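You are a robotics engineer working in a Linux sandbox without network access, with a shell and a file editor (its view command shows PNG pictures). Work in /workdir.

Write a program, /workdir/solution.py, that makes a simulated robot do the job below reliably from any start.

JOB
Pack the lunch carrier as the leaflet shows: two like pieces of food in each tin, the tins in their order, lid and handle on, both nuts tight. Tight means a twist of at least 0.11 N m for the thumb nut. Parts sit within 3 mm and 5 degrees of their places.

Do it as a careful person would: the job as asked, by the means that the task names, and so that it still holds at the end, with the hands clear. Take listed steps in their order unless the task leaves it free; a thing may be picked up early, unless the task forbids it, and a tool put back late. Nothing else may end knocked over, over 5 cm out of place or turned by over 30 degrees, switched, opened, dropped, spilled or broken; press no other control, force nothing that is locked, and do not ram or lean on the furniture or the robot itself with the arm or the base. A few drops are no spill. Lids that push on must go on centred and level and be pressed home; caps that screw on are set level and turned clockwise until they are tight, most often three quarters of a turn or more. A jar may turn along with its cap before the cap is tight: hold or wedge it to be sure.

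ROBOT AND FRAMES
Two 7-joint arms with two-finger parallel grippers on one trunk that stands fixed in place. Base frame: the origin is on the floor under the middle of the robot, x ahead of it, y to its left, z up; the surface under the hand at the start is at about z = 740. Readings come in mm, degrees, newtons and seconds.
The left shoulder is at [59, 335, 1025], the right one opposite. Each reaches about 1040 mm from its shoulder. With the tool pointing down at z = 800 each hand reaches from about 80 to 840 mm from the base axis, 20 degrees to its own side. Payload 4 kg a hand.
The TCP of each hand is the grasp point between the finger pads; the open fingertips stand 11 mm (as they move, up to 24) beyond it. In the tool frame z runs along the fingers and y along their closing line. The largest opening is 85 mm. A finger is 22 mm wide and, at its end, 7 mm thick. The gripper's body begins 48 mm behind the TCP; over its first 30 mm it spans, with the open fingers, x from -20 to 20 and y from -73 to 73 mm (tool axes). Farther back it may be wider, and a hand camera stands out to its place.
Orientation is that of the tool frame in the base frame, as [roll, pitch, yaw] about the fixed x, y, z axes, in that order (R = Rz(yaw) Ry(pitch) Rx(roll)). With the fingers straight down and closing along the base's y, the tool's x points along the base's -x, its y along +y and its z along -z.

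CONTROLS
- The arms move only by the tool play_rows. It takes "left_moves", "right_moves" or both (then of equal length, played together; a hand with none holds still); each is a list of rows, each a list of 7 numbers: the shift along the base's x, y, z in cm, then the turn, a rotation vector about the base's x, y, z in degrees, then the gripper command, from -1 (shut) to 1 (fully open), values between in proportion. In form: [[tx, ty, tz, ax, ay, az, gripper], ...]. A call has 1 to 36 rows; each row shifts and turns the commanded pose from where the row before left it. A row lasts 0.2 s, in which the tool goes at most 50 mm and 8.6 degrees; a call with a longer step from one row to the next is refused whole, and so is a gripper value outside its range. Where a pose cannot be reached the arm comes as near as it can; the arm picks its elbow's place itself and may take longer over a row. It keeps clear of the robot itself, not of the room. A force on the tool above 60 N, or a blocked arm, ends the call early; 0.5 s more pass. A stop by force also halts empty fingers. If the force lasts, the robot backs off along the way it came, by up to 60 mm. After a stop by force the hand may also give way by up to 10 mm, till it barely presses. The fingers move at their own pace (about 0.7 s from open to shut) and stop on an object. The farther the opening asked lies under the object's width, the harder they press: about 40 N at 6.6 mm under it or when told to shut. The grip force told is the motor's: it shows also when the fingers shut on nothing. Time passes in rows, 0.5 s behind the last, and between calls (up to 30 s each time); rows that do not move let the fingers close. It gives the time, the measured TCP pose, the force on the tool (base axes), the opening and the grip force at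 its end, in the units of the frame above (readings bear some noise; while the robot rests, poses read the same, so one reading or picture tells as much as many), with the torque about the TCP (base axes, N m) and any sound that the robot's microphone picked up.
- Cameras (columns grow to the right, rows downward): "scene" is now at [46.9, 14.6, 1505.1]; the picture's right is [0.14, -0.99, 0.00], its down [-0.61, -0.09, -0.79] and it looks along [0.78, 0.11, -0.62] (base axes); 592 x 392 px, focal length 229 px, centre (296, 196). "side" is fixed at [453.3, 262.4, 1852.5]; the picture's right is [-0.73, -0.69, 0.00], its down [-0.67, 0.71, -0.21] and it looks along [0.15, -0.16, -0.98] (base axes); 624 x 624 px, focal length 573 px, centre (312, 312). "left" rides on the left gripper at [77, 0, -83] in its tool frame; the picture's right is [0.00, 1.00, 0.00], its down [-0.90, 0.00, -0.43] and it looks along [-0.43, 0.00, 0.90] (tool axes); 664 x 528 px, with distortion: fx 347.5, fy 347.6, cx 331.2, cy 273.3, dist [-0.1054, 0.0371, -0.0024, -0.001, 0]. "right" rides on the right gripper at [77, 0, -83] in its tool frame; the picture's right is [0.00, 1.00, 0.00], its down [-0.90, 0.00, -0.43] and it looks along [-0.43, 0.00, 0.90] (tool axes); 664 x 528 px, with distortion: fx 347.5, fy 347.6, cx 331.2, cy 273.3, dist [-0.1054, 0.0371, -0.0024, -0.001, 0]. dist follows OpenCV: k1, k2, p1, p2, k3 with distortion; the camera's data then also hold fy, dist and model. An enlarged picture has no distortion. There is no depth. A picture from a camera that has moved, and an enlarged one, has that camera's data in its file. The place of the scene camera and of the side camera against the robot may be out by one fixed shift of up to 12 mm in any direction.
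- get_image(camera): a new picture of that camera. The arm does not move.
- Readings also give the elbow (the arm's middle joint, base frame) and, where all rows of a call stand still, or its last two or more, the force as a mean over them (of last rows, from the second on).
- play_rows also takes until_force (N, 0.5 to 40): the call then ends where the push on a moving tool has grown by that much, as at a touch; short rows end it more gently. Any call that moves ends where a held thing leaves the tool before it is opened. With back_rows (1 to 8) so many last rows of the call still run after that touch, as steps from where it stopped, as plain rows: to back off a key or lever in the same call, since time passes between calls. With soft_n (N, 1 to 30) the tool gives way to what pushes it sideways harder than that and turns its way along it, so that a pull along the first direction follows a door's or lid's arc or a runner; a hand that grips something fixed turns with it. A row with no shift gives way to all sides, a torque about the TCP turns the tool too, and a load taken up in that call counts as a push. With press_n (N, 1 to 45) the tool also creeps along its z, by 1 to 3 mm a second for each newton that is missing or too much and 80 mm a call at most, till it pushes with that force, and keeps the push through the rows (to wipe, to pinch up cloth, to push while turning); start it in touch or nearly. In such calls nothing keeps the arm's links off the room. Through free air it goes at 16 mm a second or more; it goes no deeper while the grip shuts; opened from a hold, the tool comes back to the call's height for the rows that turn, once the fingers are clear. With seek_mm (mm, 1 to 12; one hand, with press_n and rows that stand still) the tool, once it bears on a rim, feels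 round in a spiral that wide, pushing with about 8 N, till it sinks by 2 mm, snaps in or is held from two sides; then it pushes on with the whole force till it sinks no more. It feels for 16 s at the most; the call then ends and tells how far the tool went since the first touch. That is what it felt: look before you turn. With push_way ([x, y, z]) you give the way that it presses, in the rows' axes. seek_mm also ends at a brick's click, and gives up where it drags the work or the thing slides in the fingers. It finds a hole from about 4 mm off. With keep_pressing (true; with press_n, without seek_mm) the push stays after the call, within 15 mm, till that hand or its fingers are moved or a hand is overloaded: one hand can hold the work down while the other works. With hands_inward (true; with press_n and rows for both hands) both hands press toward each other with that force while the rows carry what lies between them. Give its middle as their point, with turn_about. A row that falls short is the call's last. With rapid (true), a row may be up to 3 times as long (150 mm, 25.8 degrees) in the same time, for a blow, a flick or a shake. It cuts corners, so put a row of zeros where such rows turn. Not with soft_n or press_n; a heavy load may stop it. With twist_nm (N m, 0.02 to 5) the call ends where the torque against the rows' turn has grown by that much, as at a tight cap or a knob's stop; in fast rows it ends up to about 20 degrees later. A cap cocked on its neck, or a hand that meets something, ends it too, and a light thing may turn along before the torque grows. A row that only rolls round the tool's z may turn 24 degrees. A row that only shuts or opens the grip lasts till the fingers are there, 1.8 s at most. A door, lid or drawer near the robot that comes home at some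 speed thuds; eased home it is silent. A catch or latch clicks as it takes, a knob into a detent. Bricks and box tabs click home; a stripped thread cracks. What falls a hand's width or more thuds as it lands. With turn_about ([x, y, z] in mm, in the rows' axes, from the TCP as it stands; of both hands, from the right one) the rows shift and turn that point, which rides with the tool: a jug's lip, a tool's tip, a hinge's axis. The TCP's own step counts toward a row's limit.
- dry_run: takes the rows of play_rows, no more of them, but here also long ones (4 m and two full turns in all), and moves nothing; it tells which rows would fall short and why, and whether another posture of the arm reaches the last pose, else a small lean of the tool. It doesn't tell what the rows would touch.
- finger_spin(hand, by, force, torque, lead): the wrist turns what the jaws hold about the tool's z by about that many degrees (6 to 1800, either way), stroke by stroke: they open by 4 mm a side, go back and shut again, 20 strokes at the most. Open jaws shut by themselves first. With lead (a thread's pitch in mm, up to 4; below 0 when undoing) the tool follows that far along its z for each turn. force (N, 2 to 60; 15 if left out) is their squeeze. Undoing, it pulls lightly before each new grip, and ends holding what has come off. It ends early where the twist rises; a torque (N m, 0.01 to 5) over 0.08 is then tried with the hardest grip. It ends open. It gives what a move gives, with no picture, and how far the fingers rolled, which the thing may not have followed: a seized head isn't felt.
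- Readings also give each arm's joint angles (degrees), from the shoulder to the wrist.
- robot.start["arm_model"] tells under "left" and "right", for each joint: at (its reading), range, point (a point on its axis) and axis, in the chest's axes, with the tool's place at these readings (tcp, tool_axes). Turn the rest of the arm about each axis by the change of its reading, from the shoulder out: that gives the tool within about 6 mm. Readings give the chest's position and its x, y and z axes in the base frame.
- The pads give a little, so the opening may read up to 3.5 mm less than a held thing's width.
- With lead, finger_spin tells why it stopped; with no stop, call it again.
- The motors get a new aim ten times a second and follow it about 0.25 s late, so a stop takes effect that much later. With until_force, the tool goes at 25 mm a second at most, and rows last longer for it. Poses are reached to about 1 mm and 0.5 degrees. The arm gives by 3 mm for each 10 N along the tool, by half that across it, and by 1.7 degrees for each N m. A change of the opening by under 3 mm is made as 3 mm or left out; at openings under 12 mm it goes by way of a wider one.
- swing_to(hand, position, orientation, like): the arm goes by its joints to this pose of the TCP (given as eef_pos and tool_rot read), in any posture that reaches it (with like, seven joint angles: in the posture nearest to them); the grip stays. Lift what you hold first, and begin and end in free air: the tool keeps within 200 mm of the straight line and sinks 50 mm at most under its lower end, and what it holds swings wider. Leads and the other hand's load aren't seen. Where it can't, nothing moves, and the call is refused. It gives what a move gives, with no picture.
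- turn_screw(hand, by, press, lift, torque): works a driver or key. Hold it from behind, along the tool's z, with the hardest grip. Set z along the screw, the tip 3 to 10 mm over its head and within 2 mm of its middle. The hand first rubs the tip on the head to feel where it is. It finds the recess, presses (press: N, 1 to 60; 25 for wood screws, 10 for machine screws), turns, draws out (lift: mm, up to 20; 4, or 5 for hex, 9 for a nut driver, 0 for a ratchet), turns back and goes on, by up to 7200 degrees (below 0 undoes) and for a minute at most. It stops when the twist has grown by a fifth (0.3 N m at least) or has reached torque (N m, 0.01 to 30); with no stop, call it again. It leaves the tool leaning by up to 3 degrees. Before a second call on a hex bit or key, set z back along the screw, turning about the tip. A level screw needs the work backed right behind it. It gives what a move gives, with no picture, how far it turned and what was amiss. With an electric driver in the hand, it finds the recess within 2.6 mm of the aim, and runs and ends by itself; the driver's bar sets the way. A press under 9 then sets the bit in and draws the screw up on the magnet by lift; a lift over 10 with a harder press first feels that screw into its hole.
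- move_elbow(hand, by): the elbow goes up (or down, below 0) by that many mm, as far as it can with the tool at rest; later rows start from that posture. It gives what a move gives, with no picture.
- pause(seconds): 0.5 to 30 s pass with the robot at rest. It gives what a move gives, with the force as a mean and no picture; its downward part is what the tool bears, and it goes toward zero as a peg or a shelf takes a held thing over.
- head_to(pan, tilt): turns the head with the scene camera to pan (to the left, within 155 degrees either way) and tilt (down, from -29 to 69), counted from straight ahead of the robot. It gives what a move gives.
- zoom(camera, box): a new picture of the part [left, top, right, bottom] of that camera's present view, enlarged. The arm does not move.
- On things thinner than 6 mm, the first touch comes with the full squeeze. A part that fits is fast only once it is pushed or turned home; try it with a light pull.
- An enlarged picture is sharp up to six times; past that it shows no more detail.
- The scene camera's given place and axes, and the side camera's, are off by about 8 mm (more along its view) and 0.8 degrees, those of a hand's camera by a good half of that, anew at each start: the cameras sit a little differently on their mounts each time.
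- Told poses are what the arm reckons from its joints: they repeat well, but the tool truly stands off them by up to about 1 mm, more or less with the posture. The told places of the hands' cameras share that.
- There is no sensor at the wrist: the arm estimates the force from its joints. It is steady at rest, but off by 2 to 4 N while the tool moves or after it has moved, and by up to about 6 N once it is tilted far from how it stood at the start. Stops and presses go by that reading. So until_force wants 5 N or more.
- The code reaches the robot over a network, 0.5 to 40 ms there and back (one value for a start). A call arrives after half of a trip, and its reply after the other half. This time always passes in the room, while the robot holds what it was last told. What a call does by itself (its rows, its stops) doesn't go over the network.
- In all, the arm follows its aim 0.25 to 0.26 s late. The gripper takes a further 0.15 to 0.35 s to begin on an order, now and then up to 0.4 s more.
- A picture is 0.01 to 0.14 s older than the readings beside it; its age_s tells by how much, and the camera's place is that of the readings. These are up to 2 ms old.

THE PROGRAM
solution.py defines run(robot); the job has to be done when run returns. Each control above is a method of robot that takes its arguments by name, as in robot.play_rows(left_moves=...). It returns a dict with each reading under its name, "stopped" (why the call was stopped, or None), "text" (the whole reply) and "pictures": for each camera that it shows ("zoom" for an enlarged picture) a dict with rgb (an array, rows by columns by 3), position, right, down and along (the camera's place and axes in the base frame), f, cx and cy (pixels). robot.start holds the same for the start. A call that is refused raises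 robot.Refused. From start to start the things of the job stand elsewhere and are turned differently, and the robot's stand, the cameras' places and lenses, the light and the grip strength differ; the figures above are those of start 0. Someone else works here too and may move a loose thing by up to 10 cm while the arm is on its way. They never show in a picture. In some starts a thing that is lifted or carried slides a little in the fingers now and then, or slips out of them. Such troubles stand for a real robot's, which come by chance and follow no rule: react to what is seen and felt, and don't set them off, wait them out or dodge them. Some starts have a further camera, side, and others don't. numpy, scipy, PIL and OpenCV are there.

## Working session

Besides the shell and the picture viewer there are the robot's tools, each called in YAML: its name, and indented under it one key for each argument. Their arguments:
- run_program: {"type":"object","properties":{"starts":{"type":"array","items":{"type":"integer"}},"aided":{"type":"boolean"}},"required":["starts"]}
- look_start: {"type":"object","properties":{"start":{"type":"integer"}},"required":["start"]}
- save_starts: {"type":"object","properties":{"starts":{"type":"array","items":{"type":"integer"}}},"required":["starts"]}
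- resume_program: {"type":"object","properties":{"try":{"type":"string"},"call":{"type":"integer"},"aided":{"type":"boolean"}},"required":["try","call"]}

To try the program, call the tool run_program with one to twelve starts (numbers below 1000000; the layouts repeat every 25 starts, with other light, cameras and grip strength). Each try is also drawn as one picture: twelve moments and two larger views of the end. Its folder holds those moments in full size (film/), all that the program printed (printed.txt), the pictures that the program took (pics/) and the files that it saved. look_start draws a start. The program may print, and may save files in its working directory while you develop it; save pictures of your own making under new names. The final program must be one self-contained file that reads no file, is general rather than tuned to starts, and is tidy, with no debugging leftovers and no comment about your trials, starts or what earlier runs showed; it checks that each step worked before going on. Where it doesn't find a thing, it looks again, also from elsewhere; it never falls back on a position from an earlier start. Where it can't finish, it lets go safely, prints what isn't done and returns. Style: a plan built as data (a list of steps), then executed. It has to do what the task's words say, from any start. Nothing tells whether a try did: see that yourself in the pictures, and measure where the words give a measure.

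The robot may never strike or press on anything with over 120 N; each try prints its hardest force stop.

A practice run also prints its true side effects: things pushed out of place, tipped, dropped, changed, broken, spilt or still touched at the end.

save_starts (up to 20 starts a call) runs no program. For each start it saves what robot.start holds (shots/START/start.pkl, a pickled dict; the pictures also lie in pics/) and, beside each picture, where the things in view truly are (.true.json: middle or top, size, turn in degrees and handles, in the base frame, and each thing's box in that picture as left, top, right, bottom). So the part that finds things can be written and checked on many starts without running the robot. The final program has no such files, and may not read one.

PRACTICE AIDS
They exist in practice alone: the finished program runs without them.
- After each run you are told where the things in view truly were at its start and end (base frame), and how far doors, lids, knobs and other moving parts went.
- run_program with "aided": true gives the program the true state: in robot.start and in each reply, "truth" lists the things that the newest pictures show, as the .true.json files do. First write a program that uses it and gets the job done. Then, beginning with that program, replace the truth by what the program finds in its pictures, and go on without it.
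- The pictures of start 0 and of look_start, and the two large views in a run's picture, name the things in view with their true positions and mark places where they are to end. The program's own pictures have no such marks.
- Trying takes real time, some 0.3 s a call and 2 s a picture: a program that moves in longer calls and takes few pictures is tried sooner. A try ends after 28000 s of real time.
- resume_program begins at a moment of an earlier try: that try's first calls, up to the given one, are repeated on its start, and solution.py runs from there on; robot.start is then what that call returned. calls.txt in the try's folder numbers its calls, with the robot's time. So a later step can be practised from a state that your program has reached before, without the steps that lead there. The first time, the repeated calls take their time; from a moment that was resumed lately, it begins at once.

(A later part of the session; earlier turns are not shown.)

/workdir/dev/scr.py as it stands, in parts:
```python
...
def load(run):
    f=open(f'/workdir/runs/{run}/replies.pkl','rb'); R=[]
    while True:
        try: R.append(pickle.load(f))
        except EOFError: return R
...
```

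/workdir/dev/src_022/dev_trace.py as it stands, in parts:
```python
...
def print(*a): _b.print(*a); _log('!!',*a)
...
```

```bash
cd /workdir && cat dev/scr.py; ls runs | tr '\n' ' '; cat dev/off.py
```

```text
import sys,pickle,numpy as np
def load(run):
    f=open(f'/workdir/runs/{run}/replies.pkl','rb'); R=[]
    while True:
        try: R.append(pickle.load(f))
        except EOFError: return R
def wrap(a,p=360): return (a+p/2)%p-p/2
if __name__=='__main__':
    R=load(sys.argv[1]); a,b=int(sys.argv[2]),int(sys.argv[3])
    last=None; pend=None; tot=0; tcp=np.zeros(3)
    for n,name,k,o in R:
        if not a<=n<=b: continue
        if 'left_eef_pos' in o: tcp=np.array(o['left_eef_pos'])
        if name=='play_rows':
            m=k.get('left_moves') or k.get('right_moves'); sw=sum(r[5] for r in m)
            if o['left_finger_gap']<27 and abs(sw)>5:
                pend=[n,round(sw),o['left_torque'][2],o['left_finger_gap'],o['left_finger_force'],o['left_force'],o['stopped']]
            elif pend and len(pend)==7: pend.append(o['left_torque'][2])
        if name=='get_image':
            T={}
            for t in o.get('truth') or []: T.setdefault(t['name'],[]).append(t)
            nuts=T.get('thumb nut',[]); pass
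            if not nuts: continue
            nut=min(nuts,key=lambda t:np.linalg.norm(np.array(t['centre'])-tcp))
            car=(T.get('carrier handle') or T.get('carrier frame'))[0]
            cur=(nut['yaw'],car['yaw'])
            if pend and last:
                d=wrap(cur[0]-last[0]); c=wrap(cur[1]-last[1],180); tot+=d-c
                print(f"#{pend[0]} sw{pend[1]} nut{d:.0f} car{c:.0f} tot{tot:.0f} z{nut['centre'][2]:.0f} Tz{pend[2]:.2f}>{pend[7]:.2f} g{pend[3]}/{pend[4]:.0f} F{np.round(pend[5]).astype(int)}",pend[6] or '')
                pend=None
            last=cur
003_start0 004_start0 005_start0 006_start0 007_start0 007_start4 007_start6 008_start0 008_start10 008_start15 008_start23 008_start6 009_start0 010_start0 011_start0 012_start0 013_start0 014_start0 015_start0 016_start0 017_start0 018_start0 019_start0 020_start26 020_start28 020_start30 020_start32 020_start34 020_start36 020_start38 020_start40 020_start42 020_start44 021_start0 021_start12 021_start19 021_start3 022_start0 022_start12 022_start19 022_start3 023_start1 023_start10 023_start11 023_start2 023_start4 023_start5 023_start6 023_start7 023_start8 023_start9 """offline access to recorded runs"""
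import sys, os, glob, pickle, json, time
src=''.join(open(f).read() for f in sorted(glob.glob('/workdir/src/p[0-9]_*.py')))
exec(compile(src,'sol','exec'))
np.set_printoptions(precision=2,suppress=True,linewidth=220)
class Run:
    def __init__(s,d):
        s.d=d if d.startswith('/') else '/workdir/runs/'+d; s.rep={}; s.read={}
        f=open(s.d+'/replies.pkl','rb'); last=None
        while True:
            try: n,name,k,o=pickle.load(f)
            except Exception: break
            if 'left_eef_pos' in o: last=o
            s.rep[n]=(name,k,o); s.read[n]=last
        s.link=type('L',(),{})(); s.arms={h:Arm(s.link,h) for h in('left','right')}
        fs=sorted((f for f in glob.glob(s.d+'/pics/*.png') if not os.path.basename(f).startswith('000')),key=lambda f:int(os.path.basename(f).split('_')[0])); s.file=dict(zip([n for n in s.rep if n and s.rep[n][2]['pictures']],fs))
        s.start=int(s.d.split('start')[-1])
    def pics(s,h=None): return [n for n,(name,k,o) in s.rep.items() if name=='get_image' and k['camera'] in ((h,) if h else ('left','right'))]
    def reply(s,n):
        name,k,o=s.rep[n]; o=dict(o); o['pictures']={c:dict(p,rgb=cv2.imread(s.file[n])[...,::-1].copy()) for c,p in o['pictures'].items()} if n else {}
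        return o
    def arm(s,n): return s.arms[s.rep[n][1]['camera']]
    def snap(s,n):
        s.link.readings=s.read[n]; s.link.call=lambda *a,**k: s.reply(n); return s.arm(n).snap()
    def view(s,n): return s.arm(n).view(s.snap(n))
    def calibrate(s,count={'left':6,'right':4}):
        for h in count: s.arms[h].calibrate([s.snap(n) for n in s.pics(h)[:count[h]]])
    def layout(s):
        out={}
        for f in glob.glob(f'/workdir/shots/{s.start%25}/pics/*.true.json'):
            for t in json.load(open(f))['things']: out[t['name'],tuple(t['centre'])]=t
        return list(out.values())
def draw(view,items,zoom=1,crop=None):
    im=view.rgb[...,::-1].copy(); im[view.clear==0]=im[view.clear==0]*0.7+(50,0,0)
    im=cv2.resize(im,None,fx=zoom,fy=zoom,interpolation=cv2.INTER_CUBIC)
    for shape,T,*c in items:
        e=shape(view.eye(T)); uv=view.project(carried(T,e[:,:3]))
        for a in uv[view.shows(uv)]: cv2.circle(im,tuple(np.round(((a+.5)*zoom-.5)*8).astype(int)),8,c[0] if c else (0,255,0),-1,cv2.LINE_AA,3)
    if crop is not None:
        u,v=((view.project(np.array(crop[0],float))+.5)*zoom).astype(int); w=crop[1]; im=cv2.copyMakeBorder(im,w,w,w,w,cv2.BORDER_CONSTANT)[v:v+2*w,u:u+2*w]
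    return im
def tile(ims,cols,out='/workdir/dev/m1.png'):
    ims=list(ims)
    while len(ims)%cols: ims.append(np.zeros_like(ims[0]))
    cv2.imwrite(out,np.vstack([np.hstack(ims[i:i+cols]) for i in range(0,len(ims),cols)]))
def show(T): return f'{place_of(T)} yaw {yaw_of(T):.1f} tilt {tilt_of(T):.1f}'
```

```bash
cd /workdir && cat > dev/foodgr.py <<'E'
import sys,glob,os
sys.path.insert(0,'dev')
from scr import load,wrap
import numpy as np
rows=[]
for d in sorted(glob.glob('runs/*')):
    if not os.path.exists(d+'/replies.pkl'): continue
    try: R=load(os.path.basename(d))
    except Exception as e: continue
    T={}; prev={'left':85,'right':85}
    for r in R:
        if len(r)!=4: break
        n,name,k,o=r
        if o.get('truth'): 
            for t in o['truth']: pass
            T=o['truth']
        if name!='play_rows': continue
        h='left' if 'left_moves' in k else 'right'
        ask=(k[h+'_moves'][-1][6]+1)/2*85
        if 36<ask<44 and prev[h]>45 and o[h+'_eef_pos'][2]<880:
            tcp=np.array(o[h+'_eef_pos'])
            F=[t for t in T if any(w in t['name'] for w in('vine','kibbeh','biscuit'))]
            if F:
                t=min(F,key=lambda t:np.linalg.norm(np.array(t['centre'][:2])-tcp[:2]))
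                if np.linalg.norm(np.array(t['centre'][:2])-tcp[:2])<12:
                    rel=(o[h+'_tool_rot'][2]-t['yaw'])%180
                    rows.append((t['name'][-7:],round(rel),d[5:],n,h[0],f'from{prev[h]:.0f}',round(ask,1),o[h+'_finger_gap'],o[h+'_finger_force'],round(tcp[2]-t['foot_top_z'][0],1),round(o[h+'_tool_rot'][1]),'CRASH' if 'crash' in o['text'] else '', 'left' if 'left the tool' in o['text'] else ''))
        prev[h]=ask
for r in sorted(rows): print(*r)
E
python3 dev/foodgr.py; python3 -c "
import json,glob
for f in glob.glob('/workdir/shots/0/pics/*scene*.true.json'):
  for t in json.load(open(f))['things']:
    if any(w in t['name'] for w in('vine','kibbeh','biscuit','nut')): print(t)
"
```

```text
biscuit 9 022_start3 222 l from56 41.0 42.0 1.2 22.4 0  
biscuit 9 023_start4 245 l from56 40.7 41.9 1.6 22.0 0  
biscuit 14 023_start5 196 l from56 40.7 42.3 2.5 22.2 0  
biscuit 16 023_start9 213 l from56 40.7 42.4 2.4 22.2 0  
biscuit 17 023_start2 237 l from56 40.7 42.3 2.0 21.9 0  
biscuit 18 022_start19 196 l from56 41.0 42.5 3.2 22.4 0  
biscuit 20 022_start0 208 l from56 41.0 42.5 3.3 23.5 -6  
biscuit 29 022_start3 240 l from56 41.0 42.0 2.3 24.3 -12  
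biscuit 36 023_start9 233 l from56 40.7 42.4 2.3 23.7 -6  
biscuit 37 023_start2 257 r from56 40.7 42.3 2.0 22.4 0  
biscuit 38 022_start19 214 l from56 41.0 42.5 3.5 22.6 0  
biscuit 84 022_start0 253 r from56 41.0 42.5 1.2 21.6 0  
biscuit 103 023_start4 265 l from56 40.7 42.5 2.4 22.4 0  
eh dome 45 023_start8 141 l from56 41.0 41.9 1.2 22.5 0  
eh dome 47 023_start1 232 l from56 41.0 42.0 1.6 22.9 0  
eh dome 49 022_start3 156 l from56 41.0 42.4 1.8 22.7 0  
eh dome 49 023_start4 183 l from56 41.0 41.9 1.5 22.2 0  
eh dome 51 023_start7 127 l from56 41.0 42.2 2.0 22.9 0  
eh dome 54 023_start5 134 l from56 41.0 42.3 1.8 22.7 0  
eh dome 56 023_start10 137 l from56 41.0 42.2 2.2 22.7 0  
eh dome 56 023_start9 151 l from56 41.0 42.0 1.6 22.5 0  
eh dome 57 022_start12 162 l from56 41.0 41.9 1.4 22.6 0  
eh dome 57 023_start2 154 l from56 41.0 42.0 1.8 22.0 0  
eh dome 60 022_start0 141 l from56 41.0 42.1 1.8 22.6 0  
eh dome 60 022_start0 227 l from56 41.0 42.5 3.4 63.0 0  
eh dome 69 022_start3 174 l from56 41.0 42.4 2.6 23.9 -6  
eh dome 71 023_start2 195 l from56 41.0 42.0 2.4 22.0 0  
eh dome 71 023_start7 147 l from56 41.0 42.2 2.4 24.7 -6  
eh dome 74 023_start5 154 l from56 41.0 42.0 3.0 23.0 -6  
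eh dome 76 023_start10 157 l from56 41.0 41.1 5.6 22.7 0  
eh dome 76 023_start9 171 l from56 41.0 42.0 1.9 22.3 0  
eh dome 77 022_start12 180 l from56 41.0 41.5 1.5 24.9 -12  
eh dome 77 023_start2 174 l from56 41.0 41.7 2.7 24.0 -12  
eh dome 78 022_start19 158 l from56 41.0 41.1 5.5 22.9 0  
eh dome 80 022_start0 159 l from56 41.0 42.9 0.0 24.4 -12  left
eh dome 81 023_start1 252 l from56 41.0 41.7 1.2 23.5 -6  left
eh dome 81 023_start1 254 l from56 40.7 41.1 1.9 23.6 -6  
eh dome 81 023_start8 161 l from56 41.0 41.9 1.8 22.2 0  left
eh dome 81 023_start8 163 l from56 40.7 41.6 2.3 22.3 0  
eh dome 84 023_start4 203 l from56 41.0 41.9 1.8 22.0 0  
eh dome 133 022_start19 140 l from56 41.0 42.0 2.5 22.4 0  
eh dome 140 022_start0 170 r from56 41.0 42.1 1.5 21.5 0  
ne leaf 2 023_start1 170 l from56 38.3 38.8 2.9 23.1 0  
ne leaf 4 023_start4 87 l from56 38.3 39.7 1.3 22.5 0  
ne leaf 6 023_start4 103 l from56 38.3 39.7 1.1 22.3 0  
ne leaf 6 023_start7 65 l from56 38.3 38.8 1.9 23.7 0  
ne leaf 12 021_start12 154 l from56 40.0 40.9 0.7 23.3 0  
ne leaf 13 021_start19 78 l from56 40.0 40.5 1.4 22.6 0  
ne leaf 13 022_start19 84 l from56 39.0 39.6 2.0 22.7 0  
ne leaf 13 023_start6 149 l from56 38.3 38.9 1.5 22.8 0  
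ne leaf 14 023_start6 105 l from56 38.3 39.1 0.5 22.6 0  left
ne leaf 14 023_start6 107 l from56 38.0 38.4 0.9 22.8 0  
ne leaf 51 023_start10 95 l from56 38.3 38.4 2.9 22.8 0  
ne leaf 51 023_start9 109 l from56 38.3 39.3 1.1 22.8 0  
ne leaf 108 021_start3 112 l from56 40.0 40.8 2.2 22.5 0  
ne leaf 110 022_start3 89 l from56 39.0 40.0 1.4 22.9 0  
ne leaf 114 023_start5 65 l from56 38.3 39.3 2.6 22.7 0  
ne leaf 116 023_start10 75 l from56 38.3 38.4 3.0 23.5 0  
ne leaf 116 023_start9 87 l from56 38.3 39.3 0.7 22.7 0  left
ne leaf 116 023_start9 89 l from56 38.0 39.3 1.3 23.1 0  
ne leaf 117 022_start12 106 l from56 39.0 39.7 1.6 24.3 -6  
ne leaf 118 021_start12 98 l from56 40.0 40.3 0.8 24.4 -6  
ne leaf 119 021_start0 88 l from56 40.0 40.6 0.9 23.5 -6  
ne leaf 119 023_start6 95 l from56 37.7 37.9 1.5 23.1 0  
ne leaf 120 022_start0 85 l from56 39.0 39.8 1.6 23.7 -6  
ne leaf 120 023_start6 91 l from56 38.3 37.6 2.5 23.0 0  
ne leaf 120 023_start6 93 l from56 38.0 38.9 0.7 22.8 0  left
ne leaf 120 023_start8 77 l from56 38.3 39.2 1.6 22.6 0  left
ne leaf 120 023_start8 79 l from56 38.0 38.7 1.9 22.9 0  
ne leaf 133 023_start4 121 l from56 38.3 39.7 2.3 22.2 0  
ne leaf 145 023_start8 99 l from56 38.3 39.7 2.2 22.4 0  
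ne leaf 149 021_start12 117 l from56 40.0 40.9 1.5 23.0 0  
ne leaf 149 023_start4 141 l from56 38.3 39.1 2.1 22.6 0  
ne leaf 152 023_start7 85 l from56 38.3 39.1 1.1 24.3 -6  
ne leaf 154 023_start5 85 l from56 38.3 39.6 1.3 23.5 -6  
ne leaf 157 021_start12 135 l from56 40.0 39.7 0.0 25.9 -12  left
ne leaf 157 022_start12 124 l from56 39.0 40.3 1.4 25.3 -12  
ne leaf 157 022_start19 102 l from56 39.0 39.2 1.9 22.8 0  
ne leaf 157 023_start2 110 l from56 38.3 34.8 12.2 23.9 -6  
ne leaf 157 023_start2 112 l from56 38.0 39.3 11.0 23.5 -6  
ne leaf 160 022_start0 103 l from56 39.0 39.8 0.0 24.2 -12  left
ne leaf 161 023_start1 190 l from56 38.3 39.3 1.7 23.9 -6  
ne leaf 164 022_start3 118 l from56 39.0 40.0 1.6 23.6 -6  
ne leaf 165 022_start3 107 l from56 39.0 43.6 1.7 23.8 -6  left
ne leaf 177 023_start2 90 l from56 38.3 39.9 1.3 23.6 -6  
{'name': 'stuffed vine leaf', 'centre': [575.0, -245.0, 755.0], 'size': [43.0, 43.0, 22.0], 'yaw': -10.0, 'tilt': 0, 'foot_top_z': [744.0, 765.0], 'box': [374, 269, 386, 280]}
{'name': 'stuffed vine leaf', 'centre': [645.0, -95.0, 755.0], 'size': [43.0, 43.0, 22.0], 'yaw': 30.0, 'tilt': 0, 'foot_top_z': [744.0, 765.0], 'box': [334, 250, 345, 260]}
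{'name': 'kibbeh dome', 'centre': [575.0, -95.0, 757.0], 'size': [43.0, 43.0, 27.0], 'yaw': -90.0, 'tilt': 0, 'foot_top_z': [744.0, 771.0], 'box': [334, 264, 345, 275]}
{'name': 'kibbeh dome', 'centre': [645.0, -170.0, 757.0], 'size': [43.0, 43.0, 27.0], 'yaw': 70.0, 'tilt': 0, 'foot_top_z': [744.0, 771.0], 'box': [352, 252, 363, 262]}
{'name': 'semolina biscuit', 'centre': [575.0, -170.0, 755.0], 'size': [43.0, 43.0, 22.0], 'yaw': -50.0, 'tilt': 0, 'foot_top_z': [744.0, 766.0], 'box': [354, 267, 365, 278]}
{'name': 'semolina biscuit', 'centre': [645.0, -245.0, 755.0], 'size': [43.0, 43.0, 22.0], 'yaw': 110.0, 'tilt': 0, 'foot_top_z': [744.0, 766.0], 'box': [371, 255, 382, 265]}
{'name': 'thumb nut', 'centre': [706.0, 338.0, 748.0], 'size': [25.0, 25.0, 16.0], 'yaw': -123.0, 'tilt': 0, 'foot_top_z': [740.0, 756.0]}
{'name': 'thumb nut', 'centre': [619.0, 68.0, 748.0], 'size': [25.0, 25.0, 16.0], 'yaw': -17.0, 'tilt': 0, 'foot_top_z': [740.0, 756.0], 'box': [296, 252, 302, 259]}
```

```bash
cd /workdir && grep -n -m1 -B14 -A3 'not in the hand' runs/023_start4/log.txt | cut -c1-230; echo; grep -n -m1 -B8 -A12 'held thing left' runs/023_start11/log.txt | cut -c1-230; echo; grep -n -m1 -B12 'not sit' runs/023_start2/log.txt | cut -c1-230
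```

```text
468-     look handle v1 q0.42 [573.4 240.6 889.9] y-96.1 t5.2 d[-0.4  0.3  0.6][ 0.4  0.2 -0.6] | err [-0.3 -3.5 -2.7] yaw -0.1 ttilt 0
469-     aim shape v2 q0.84 [574.4 247.5 740. ] y84.2 t0.0 d[ 0.3 -0.7 -0. ][-0.   0.   0.2] | err [ 0.4 -2.5 -0. ] yaw 3.2 ttilt 0
470-     aim rods_s v2 q0.34 [573.7 247.2 740. ] y84.0 t0.0 d[-0.3  0.7 -0. ][-0.  -0.  -0.2] | err [-0.3 -2.8 -0. ] yaw 3.0 ttilt 0
471-  #315 r 521.9 n9 [571.6 246.3 945.8] [163.2 -16.9  86.6] [-0.5  1.5  0.9] Tz 0.03 g 18.3 23.1 j7 21.7 {'until_force': 9} ["stopped in row 9 (right hand): the force on the tool changed by as much as was asked; the commanded po
472-     look handle v1 q0.77 [574.3 247.4 887.2] y-96.1 t0.8 d[0.6 0.4 0.5][-0.1 -1.3 -2.2] | err [0.  0.7 1.2] yaw -0.1 ttilt 0
473-     look handle v1 q0.35 [573.2 232.2 881.4] y-98.3 t13.9 d[-0.   0.1  0. ][ 0.2 -0.2 -0.3] | err [ 0.2 -7.4 -5.6] yaw -2.3 ttilt 0
474-  #317 r 523.7 n6 [571.1 245.2 951.7] [163.8 -17.2  86.4] [-0.8  2.7  0.5] Tz -0.14 g 18.3 22.8 j7 22.2  
475-     look handle v1 q0.80 [573.1 246.6 893.1] y-96.2 t0.3 d[0.6 0.3 0.5][-0.1 -1.3 -2.3] | err [0.2 0.7 1.6] yaw -0.2 ttilt 1
476-     look handle v1 q0.31 [572.2 241.  891.4] y-96.5 t7.5 d[-0.3 -0.  -0.1][-0.1  0.2 -0.2] | err [-0.  -1.  -0.4] yaw -0.5 ttilt 1
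477-     aim shape v2 q0.84 [574.2 247.5 740. ] y84.0 t0.0 d[ 0.4 -0.5  0.1][-0.  0. -0.] | err [ 0.2 -2.5  0. ] yaw 3.0 ttilt 0
478-     aim rods_s v2 q0.34 [573.6 247.3 740. ] y83.9 t0.0 d[-0.3  0.6 -0. ][-0.  -0.  -0.1] | err [-0.4 -2.7  0. ] yaw 2.9 ttilt 0
479-  #319 r 526.2 n9 [571.8 246.8 934.7] [163.7 -17.2  86.4] [-0.5  2.3 -1.5] Tz 0.03 g 18.3 22.7 j7 21.4 {'until_force': 9} 
480-     look handle v1 q0.28 [574.3 249.3 876.2] y-94.6 t1.4 d[-0.5  0.6  0.6][-0.9  0.  -0.7] | err [0.8 0.7 2.2] yaw 3.4 ttilt 1
481-     look handle v1 q0.34 [573.3 233.9 869.3] y-98.4 t12.8 d[-0.  -0.2  1. ][ 0.7  0.5 -0.4] | err [ 0.2 -7.  -5.5] yaw -0.4 ttilt 1
482:!! pack the handle: the handle is not in the hand
483-  #321 r 527.7 n2 [571.6 246.8 935.1] [163.6 -17.2  86.4] [-0.2  2.2 -0.6] Tz 0.03 g 28.5 0.0 j7 21.4  
484-  #322 r 529.2 n5 [ 570.8  246.9 1029.5] [163.6 -17.2  86.5] [-1.7  1.   0. ] Tz 0.01 g 28.5 0.1 j7 26.8  
485-  #323 r 532.9 n0 [ 449.6 -380.3 1019.9] [179.9   0.   -0.1] [ 0.   0.8 -0.3] Tz 0.13 g 28.5 0.0 j7 6.5  

57-  #50 l 94.0 n12 [594.  143.5 812.9] [179.9 -21.8 -15. ] [ 1.9 -1.   0.2] Tz -0.12 g 41.9 0.0 j7 -40.6  
58-     approach nut_sh v1 q0.91 [601.3 141.6 740. ] y165.0 t0.0 d[0.5 0.3 0. ][-0. -0. -0.] | err [-0.7 -0.4  0. ] yaw -42.0 ttilt 0
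59-     approach nut_sh v2 q0.93 [601.1 141.7 740. ] y165.0 t0.0 d[ 0.2 -0.  -0. ][ 0. -0. -0.] | err [-0.9 -0.3  0. ] yaw -42.0 ttilt 0
60-  #52 l 97.0 n12 [595.6 143.6 768.7] [179.9 -21.8 -15. ] [ 0.  -0.9 -0.1] Tz -0.12 g 41.9 0.1 j7 -43.9 {'until_force': 7} 
61-  #53 l 98.9 n2 [595.6 143.7 768.8] [179.9 -21.8 -15. ] [ 0.  -1.   0.1] Tz -0.11 g 24.8 17.1 j7 -43.9  
62-  #54 l 100.2 n4 [595.6 143.9 793.6] [179.9 -21.8 -14.9] [ 2.5  1.1 -2.4] Tz -0.28 g 24.8 17.3 j7 -41.6  
63-     look nut_sh v1 q0.76 [601.4 142.3 765.1] y165.0 t0.2 d[-0.2  0.1  0.3][-0.  -0.2 -0. ] | err [-0.6 -0.7  0.1] yaw -42.0 ttilt 1
64-     look nut_sh v1 q0.78 [602.8 141.9 768.3] y165.0 t1.3 d[ 0.3  0.1 -0.4][-0.   0.3  0. ] | err [ 0.7 -1.1  3.3] yaw -42.0 ttilt 1
65:  #56 l 101.8 n16 [595.9 143.7 918.4] [179.9 -22.  -15. ] [1.9 0.9 0.3] Tz -0.15 g 20.1 0.0 j7 -30.6  ['heard: thud', 'stopped in row 5 (left hand): the held thing left the tool; the commanded pose is now the measured one']
66-!! draw the carrier near: the left arm stopped in row 5 (left hand): the held thing left the tool; the commanded pose is now the measured one
67-  #57 l 102.7 n2 [595.6 143.8 932.6] [179.9 -22.  -15. ] [2.6 0.  0.5] Tz -0.19 g 20.1 0.0 j7 -29.4  
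68-     look nut_sh v1 q0.02 [601.8 142.2 903.8] y165.0 t0.1 d[-0.5 -0.  -0.1][ 0.  -0.1  0. ] | err [-19.2  -6.8 159.8] yaw 57.0 ttilt 90
69-     look nut_sh v1 q0.11 [609.5 140.2 903.6] y165.0 t6.1 d[ 0.1 -0.1  0.1][ 0. -0. -0.] | err [-12.3  -8.6 159.6] yaw 57.0 ttilt 90
70-  #59 l 104.3 n5 [ 595.6  143.7 1030.5] [179.9 -22.  -15. ] [ 2.  -0.6  0.1] Tz -0.09 g 20.1 0.0 j7 -21.9  
71-  #60 l 107.3 n0 [ 429.6  479.9 1020.4] [179.8   0.   -0.1] [ 0.2 -0.2  0.2] Tz -0.06 g 20.1 0.0 j7 23.5  
72-== draw the carrier near #60 t107.3 cpu15
73-  #61 l 110.5 n12 [ 569.2  218.7 1019.4] [-179.8  -14.7  -12.2] [-1.3 -0.8 -0.2] Tz -0.05 g 20.1 0.1 j7 -2.9  
74-  #63 l 112.6 n8 [ 571.3   88.6 1020.1] [180.  -15.3 -25.3] [ 0.7 -1.5  0. ] Tz -0.03 g 20.1 0.0 j7 -4.6  
75-  #65 l 115.3 n8 [ 649.9  152.2 1019.4] [179.9 -14.9 -16.8] [ 0.4 -0.9 -1.3] Tz -0.09 g 20.1 0.1 j7 -3.0  
76-  #67 l 118.3 n9 [ 490.3  155.8 1021.1] [179.9 -15.  -22.1] [ 0.1 -1.4 -0.9] Tz -0.14 g 20.1 0.1 j7 -3.0  
77-  #69 l 120.1 n2 [ 490.4  155.6 1029.4] [179.9 -15.  -22.1] [ 1.   0.5 -0.5] Tz -0.25 g 20.1 0.0 j7 -2.8  

265-     follow nut_sh v1 q0.97 [624.5 340.5 740. ] y-179.8 t0.0 d[ 0.1 -0.3  0. ][-0. -0. -0.] | err [-0.5  1.5  0. ] yaw -36.8 ttilt 0
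266-  #179 l 308.1 n8 [632.9  81.2 862.5] [-178.6   -2.3  -21.9] [ 0.2  1.9 -2.3] Tz 0.21 g 41.7 2.6 j7 -20.1  
267-     look <lambd v1 q0.66 [633.8  81.6 837.9] y158.2 t10.0 d[ 0.  -0.   1.8][-0.  0. -0.] | err [-0.6  0.6 -2.3] yaw 78.2 ttilt 10
268-     look <lambd v1 q0.62 [633.4  81.7 838.1] y158.2 t10.0 d[0. 0. 0.][-0. -0.  0.] | err [-0.9  0.7 -2.1] yaw 78.2 ttilt 10
269-     aim shape v2 q0.71 [608.5  92.5 740.4] y67.8 t0.0 d[ 0.  -0.2  0.3][ 0.  -0.  -0.1] | err [0.5 0.5 0.4] yaw -0.2 ttilt 0
270-     aim shape v2 q0.71 [608.5  92.5 740.4] y67.8 t0.0 d[-0.  0.  0.][ 0. -0.  0.] | err [0.5 0.5 0.4] yaw -0.2 ttilt 0
271-  #181 l 311.0 n11 [632.9  81.9 819.4] [-178.2   -2.1  -21.9] [ 0.4  1.2 -2.2] Tz 0.1 g 41.7 2.3 j7 -21.9 {'until_force': 6} 
272-  #182 l 312.3 n2 [632.7  81.7 820.7] [-178.2   -2.1  -21.9] [-0.1  0.7 -1.9] Tz 0.17 g 50.4 0.0 j7 -21.9  
273-  #183 l 313.4 n3 [633.6  81.6 865. ] [-178.2   -2.1  -21.9] [ 0.   2.3 -2.4] Tz 0.06 g 50.4 0.1 j7 -20.2  
274-  #185 l 315.8 n9 [623.9  81.4 962. ] [-178.2   -2.1  -21.9] [ 2.  -0.1 -0.5] Tz 0.21 g 50.4 0.1 j7 -17.9  
275-     inspect <lambd v2 q0.76 [632.8  81.9 791.4] y158.2 t0.0 d[ 0.7 -0.6 -0. ][ 0. -0.  0.] | err [-0.2 -0.1  0.9] yaw 71.2 ttilt 0
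276-     inspect shape v2 q0.77 [608.5  92.4 740.2] y67.8 t0.0 d[-0.1 -0.  -0.2][ 0. -0.  0.] | err [0.5 0.4 0.2] yaw -0.2 ttilt 0
277:!! pack the kibbeh: the kibbeh does not sit right
```

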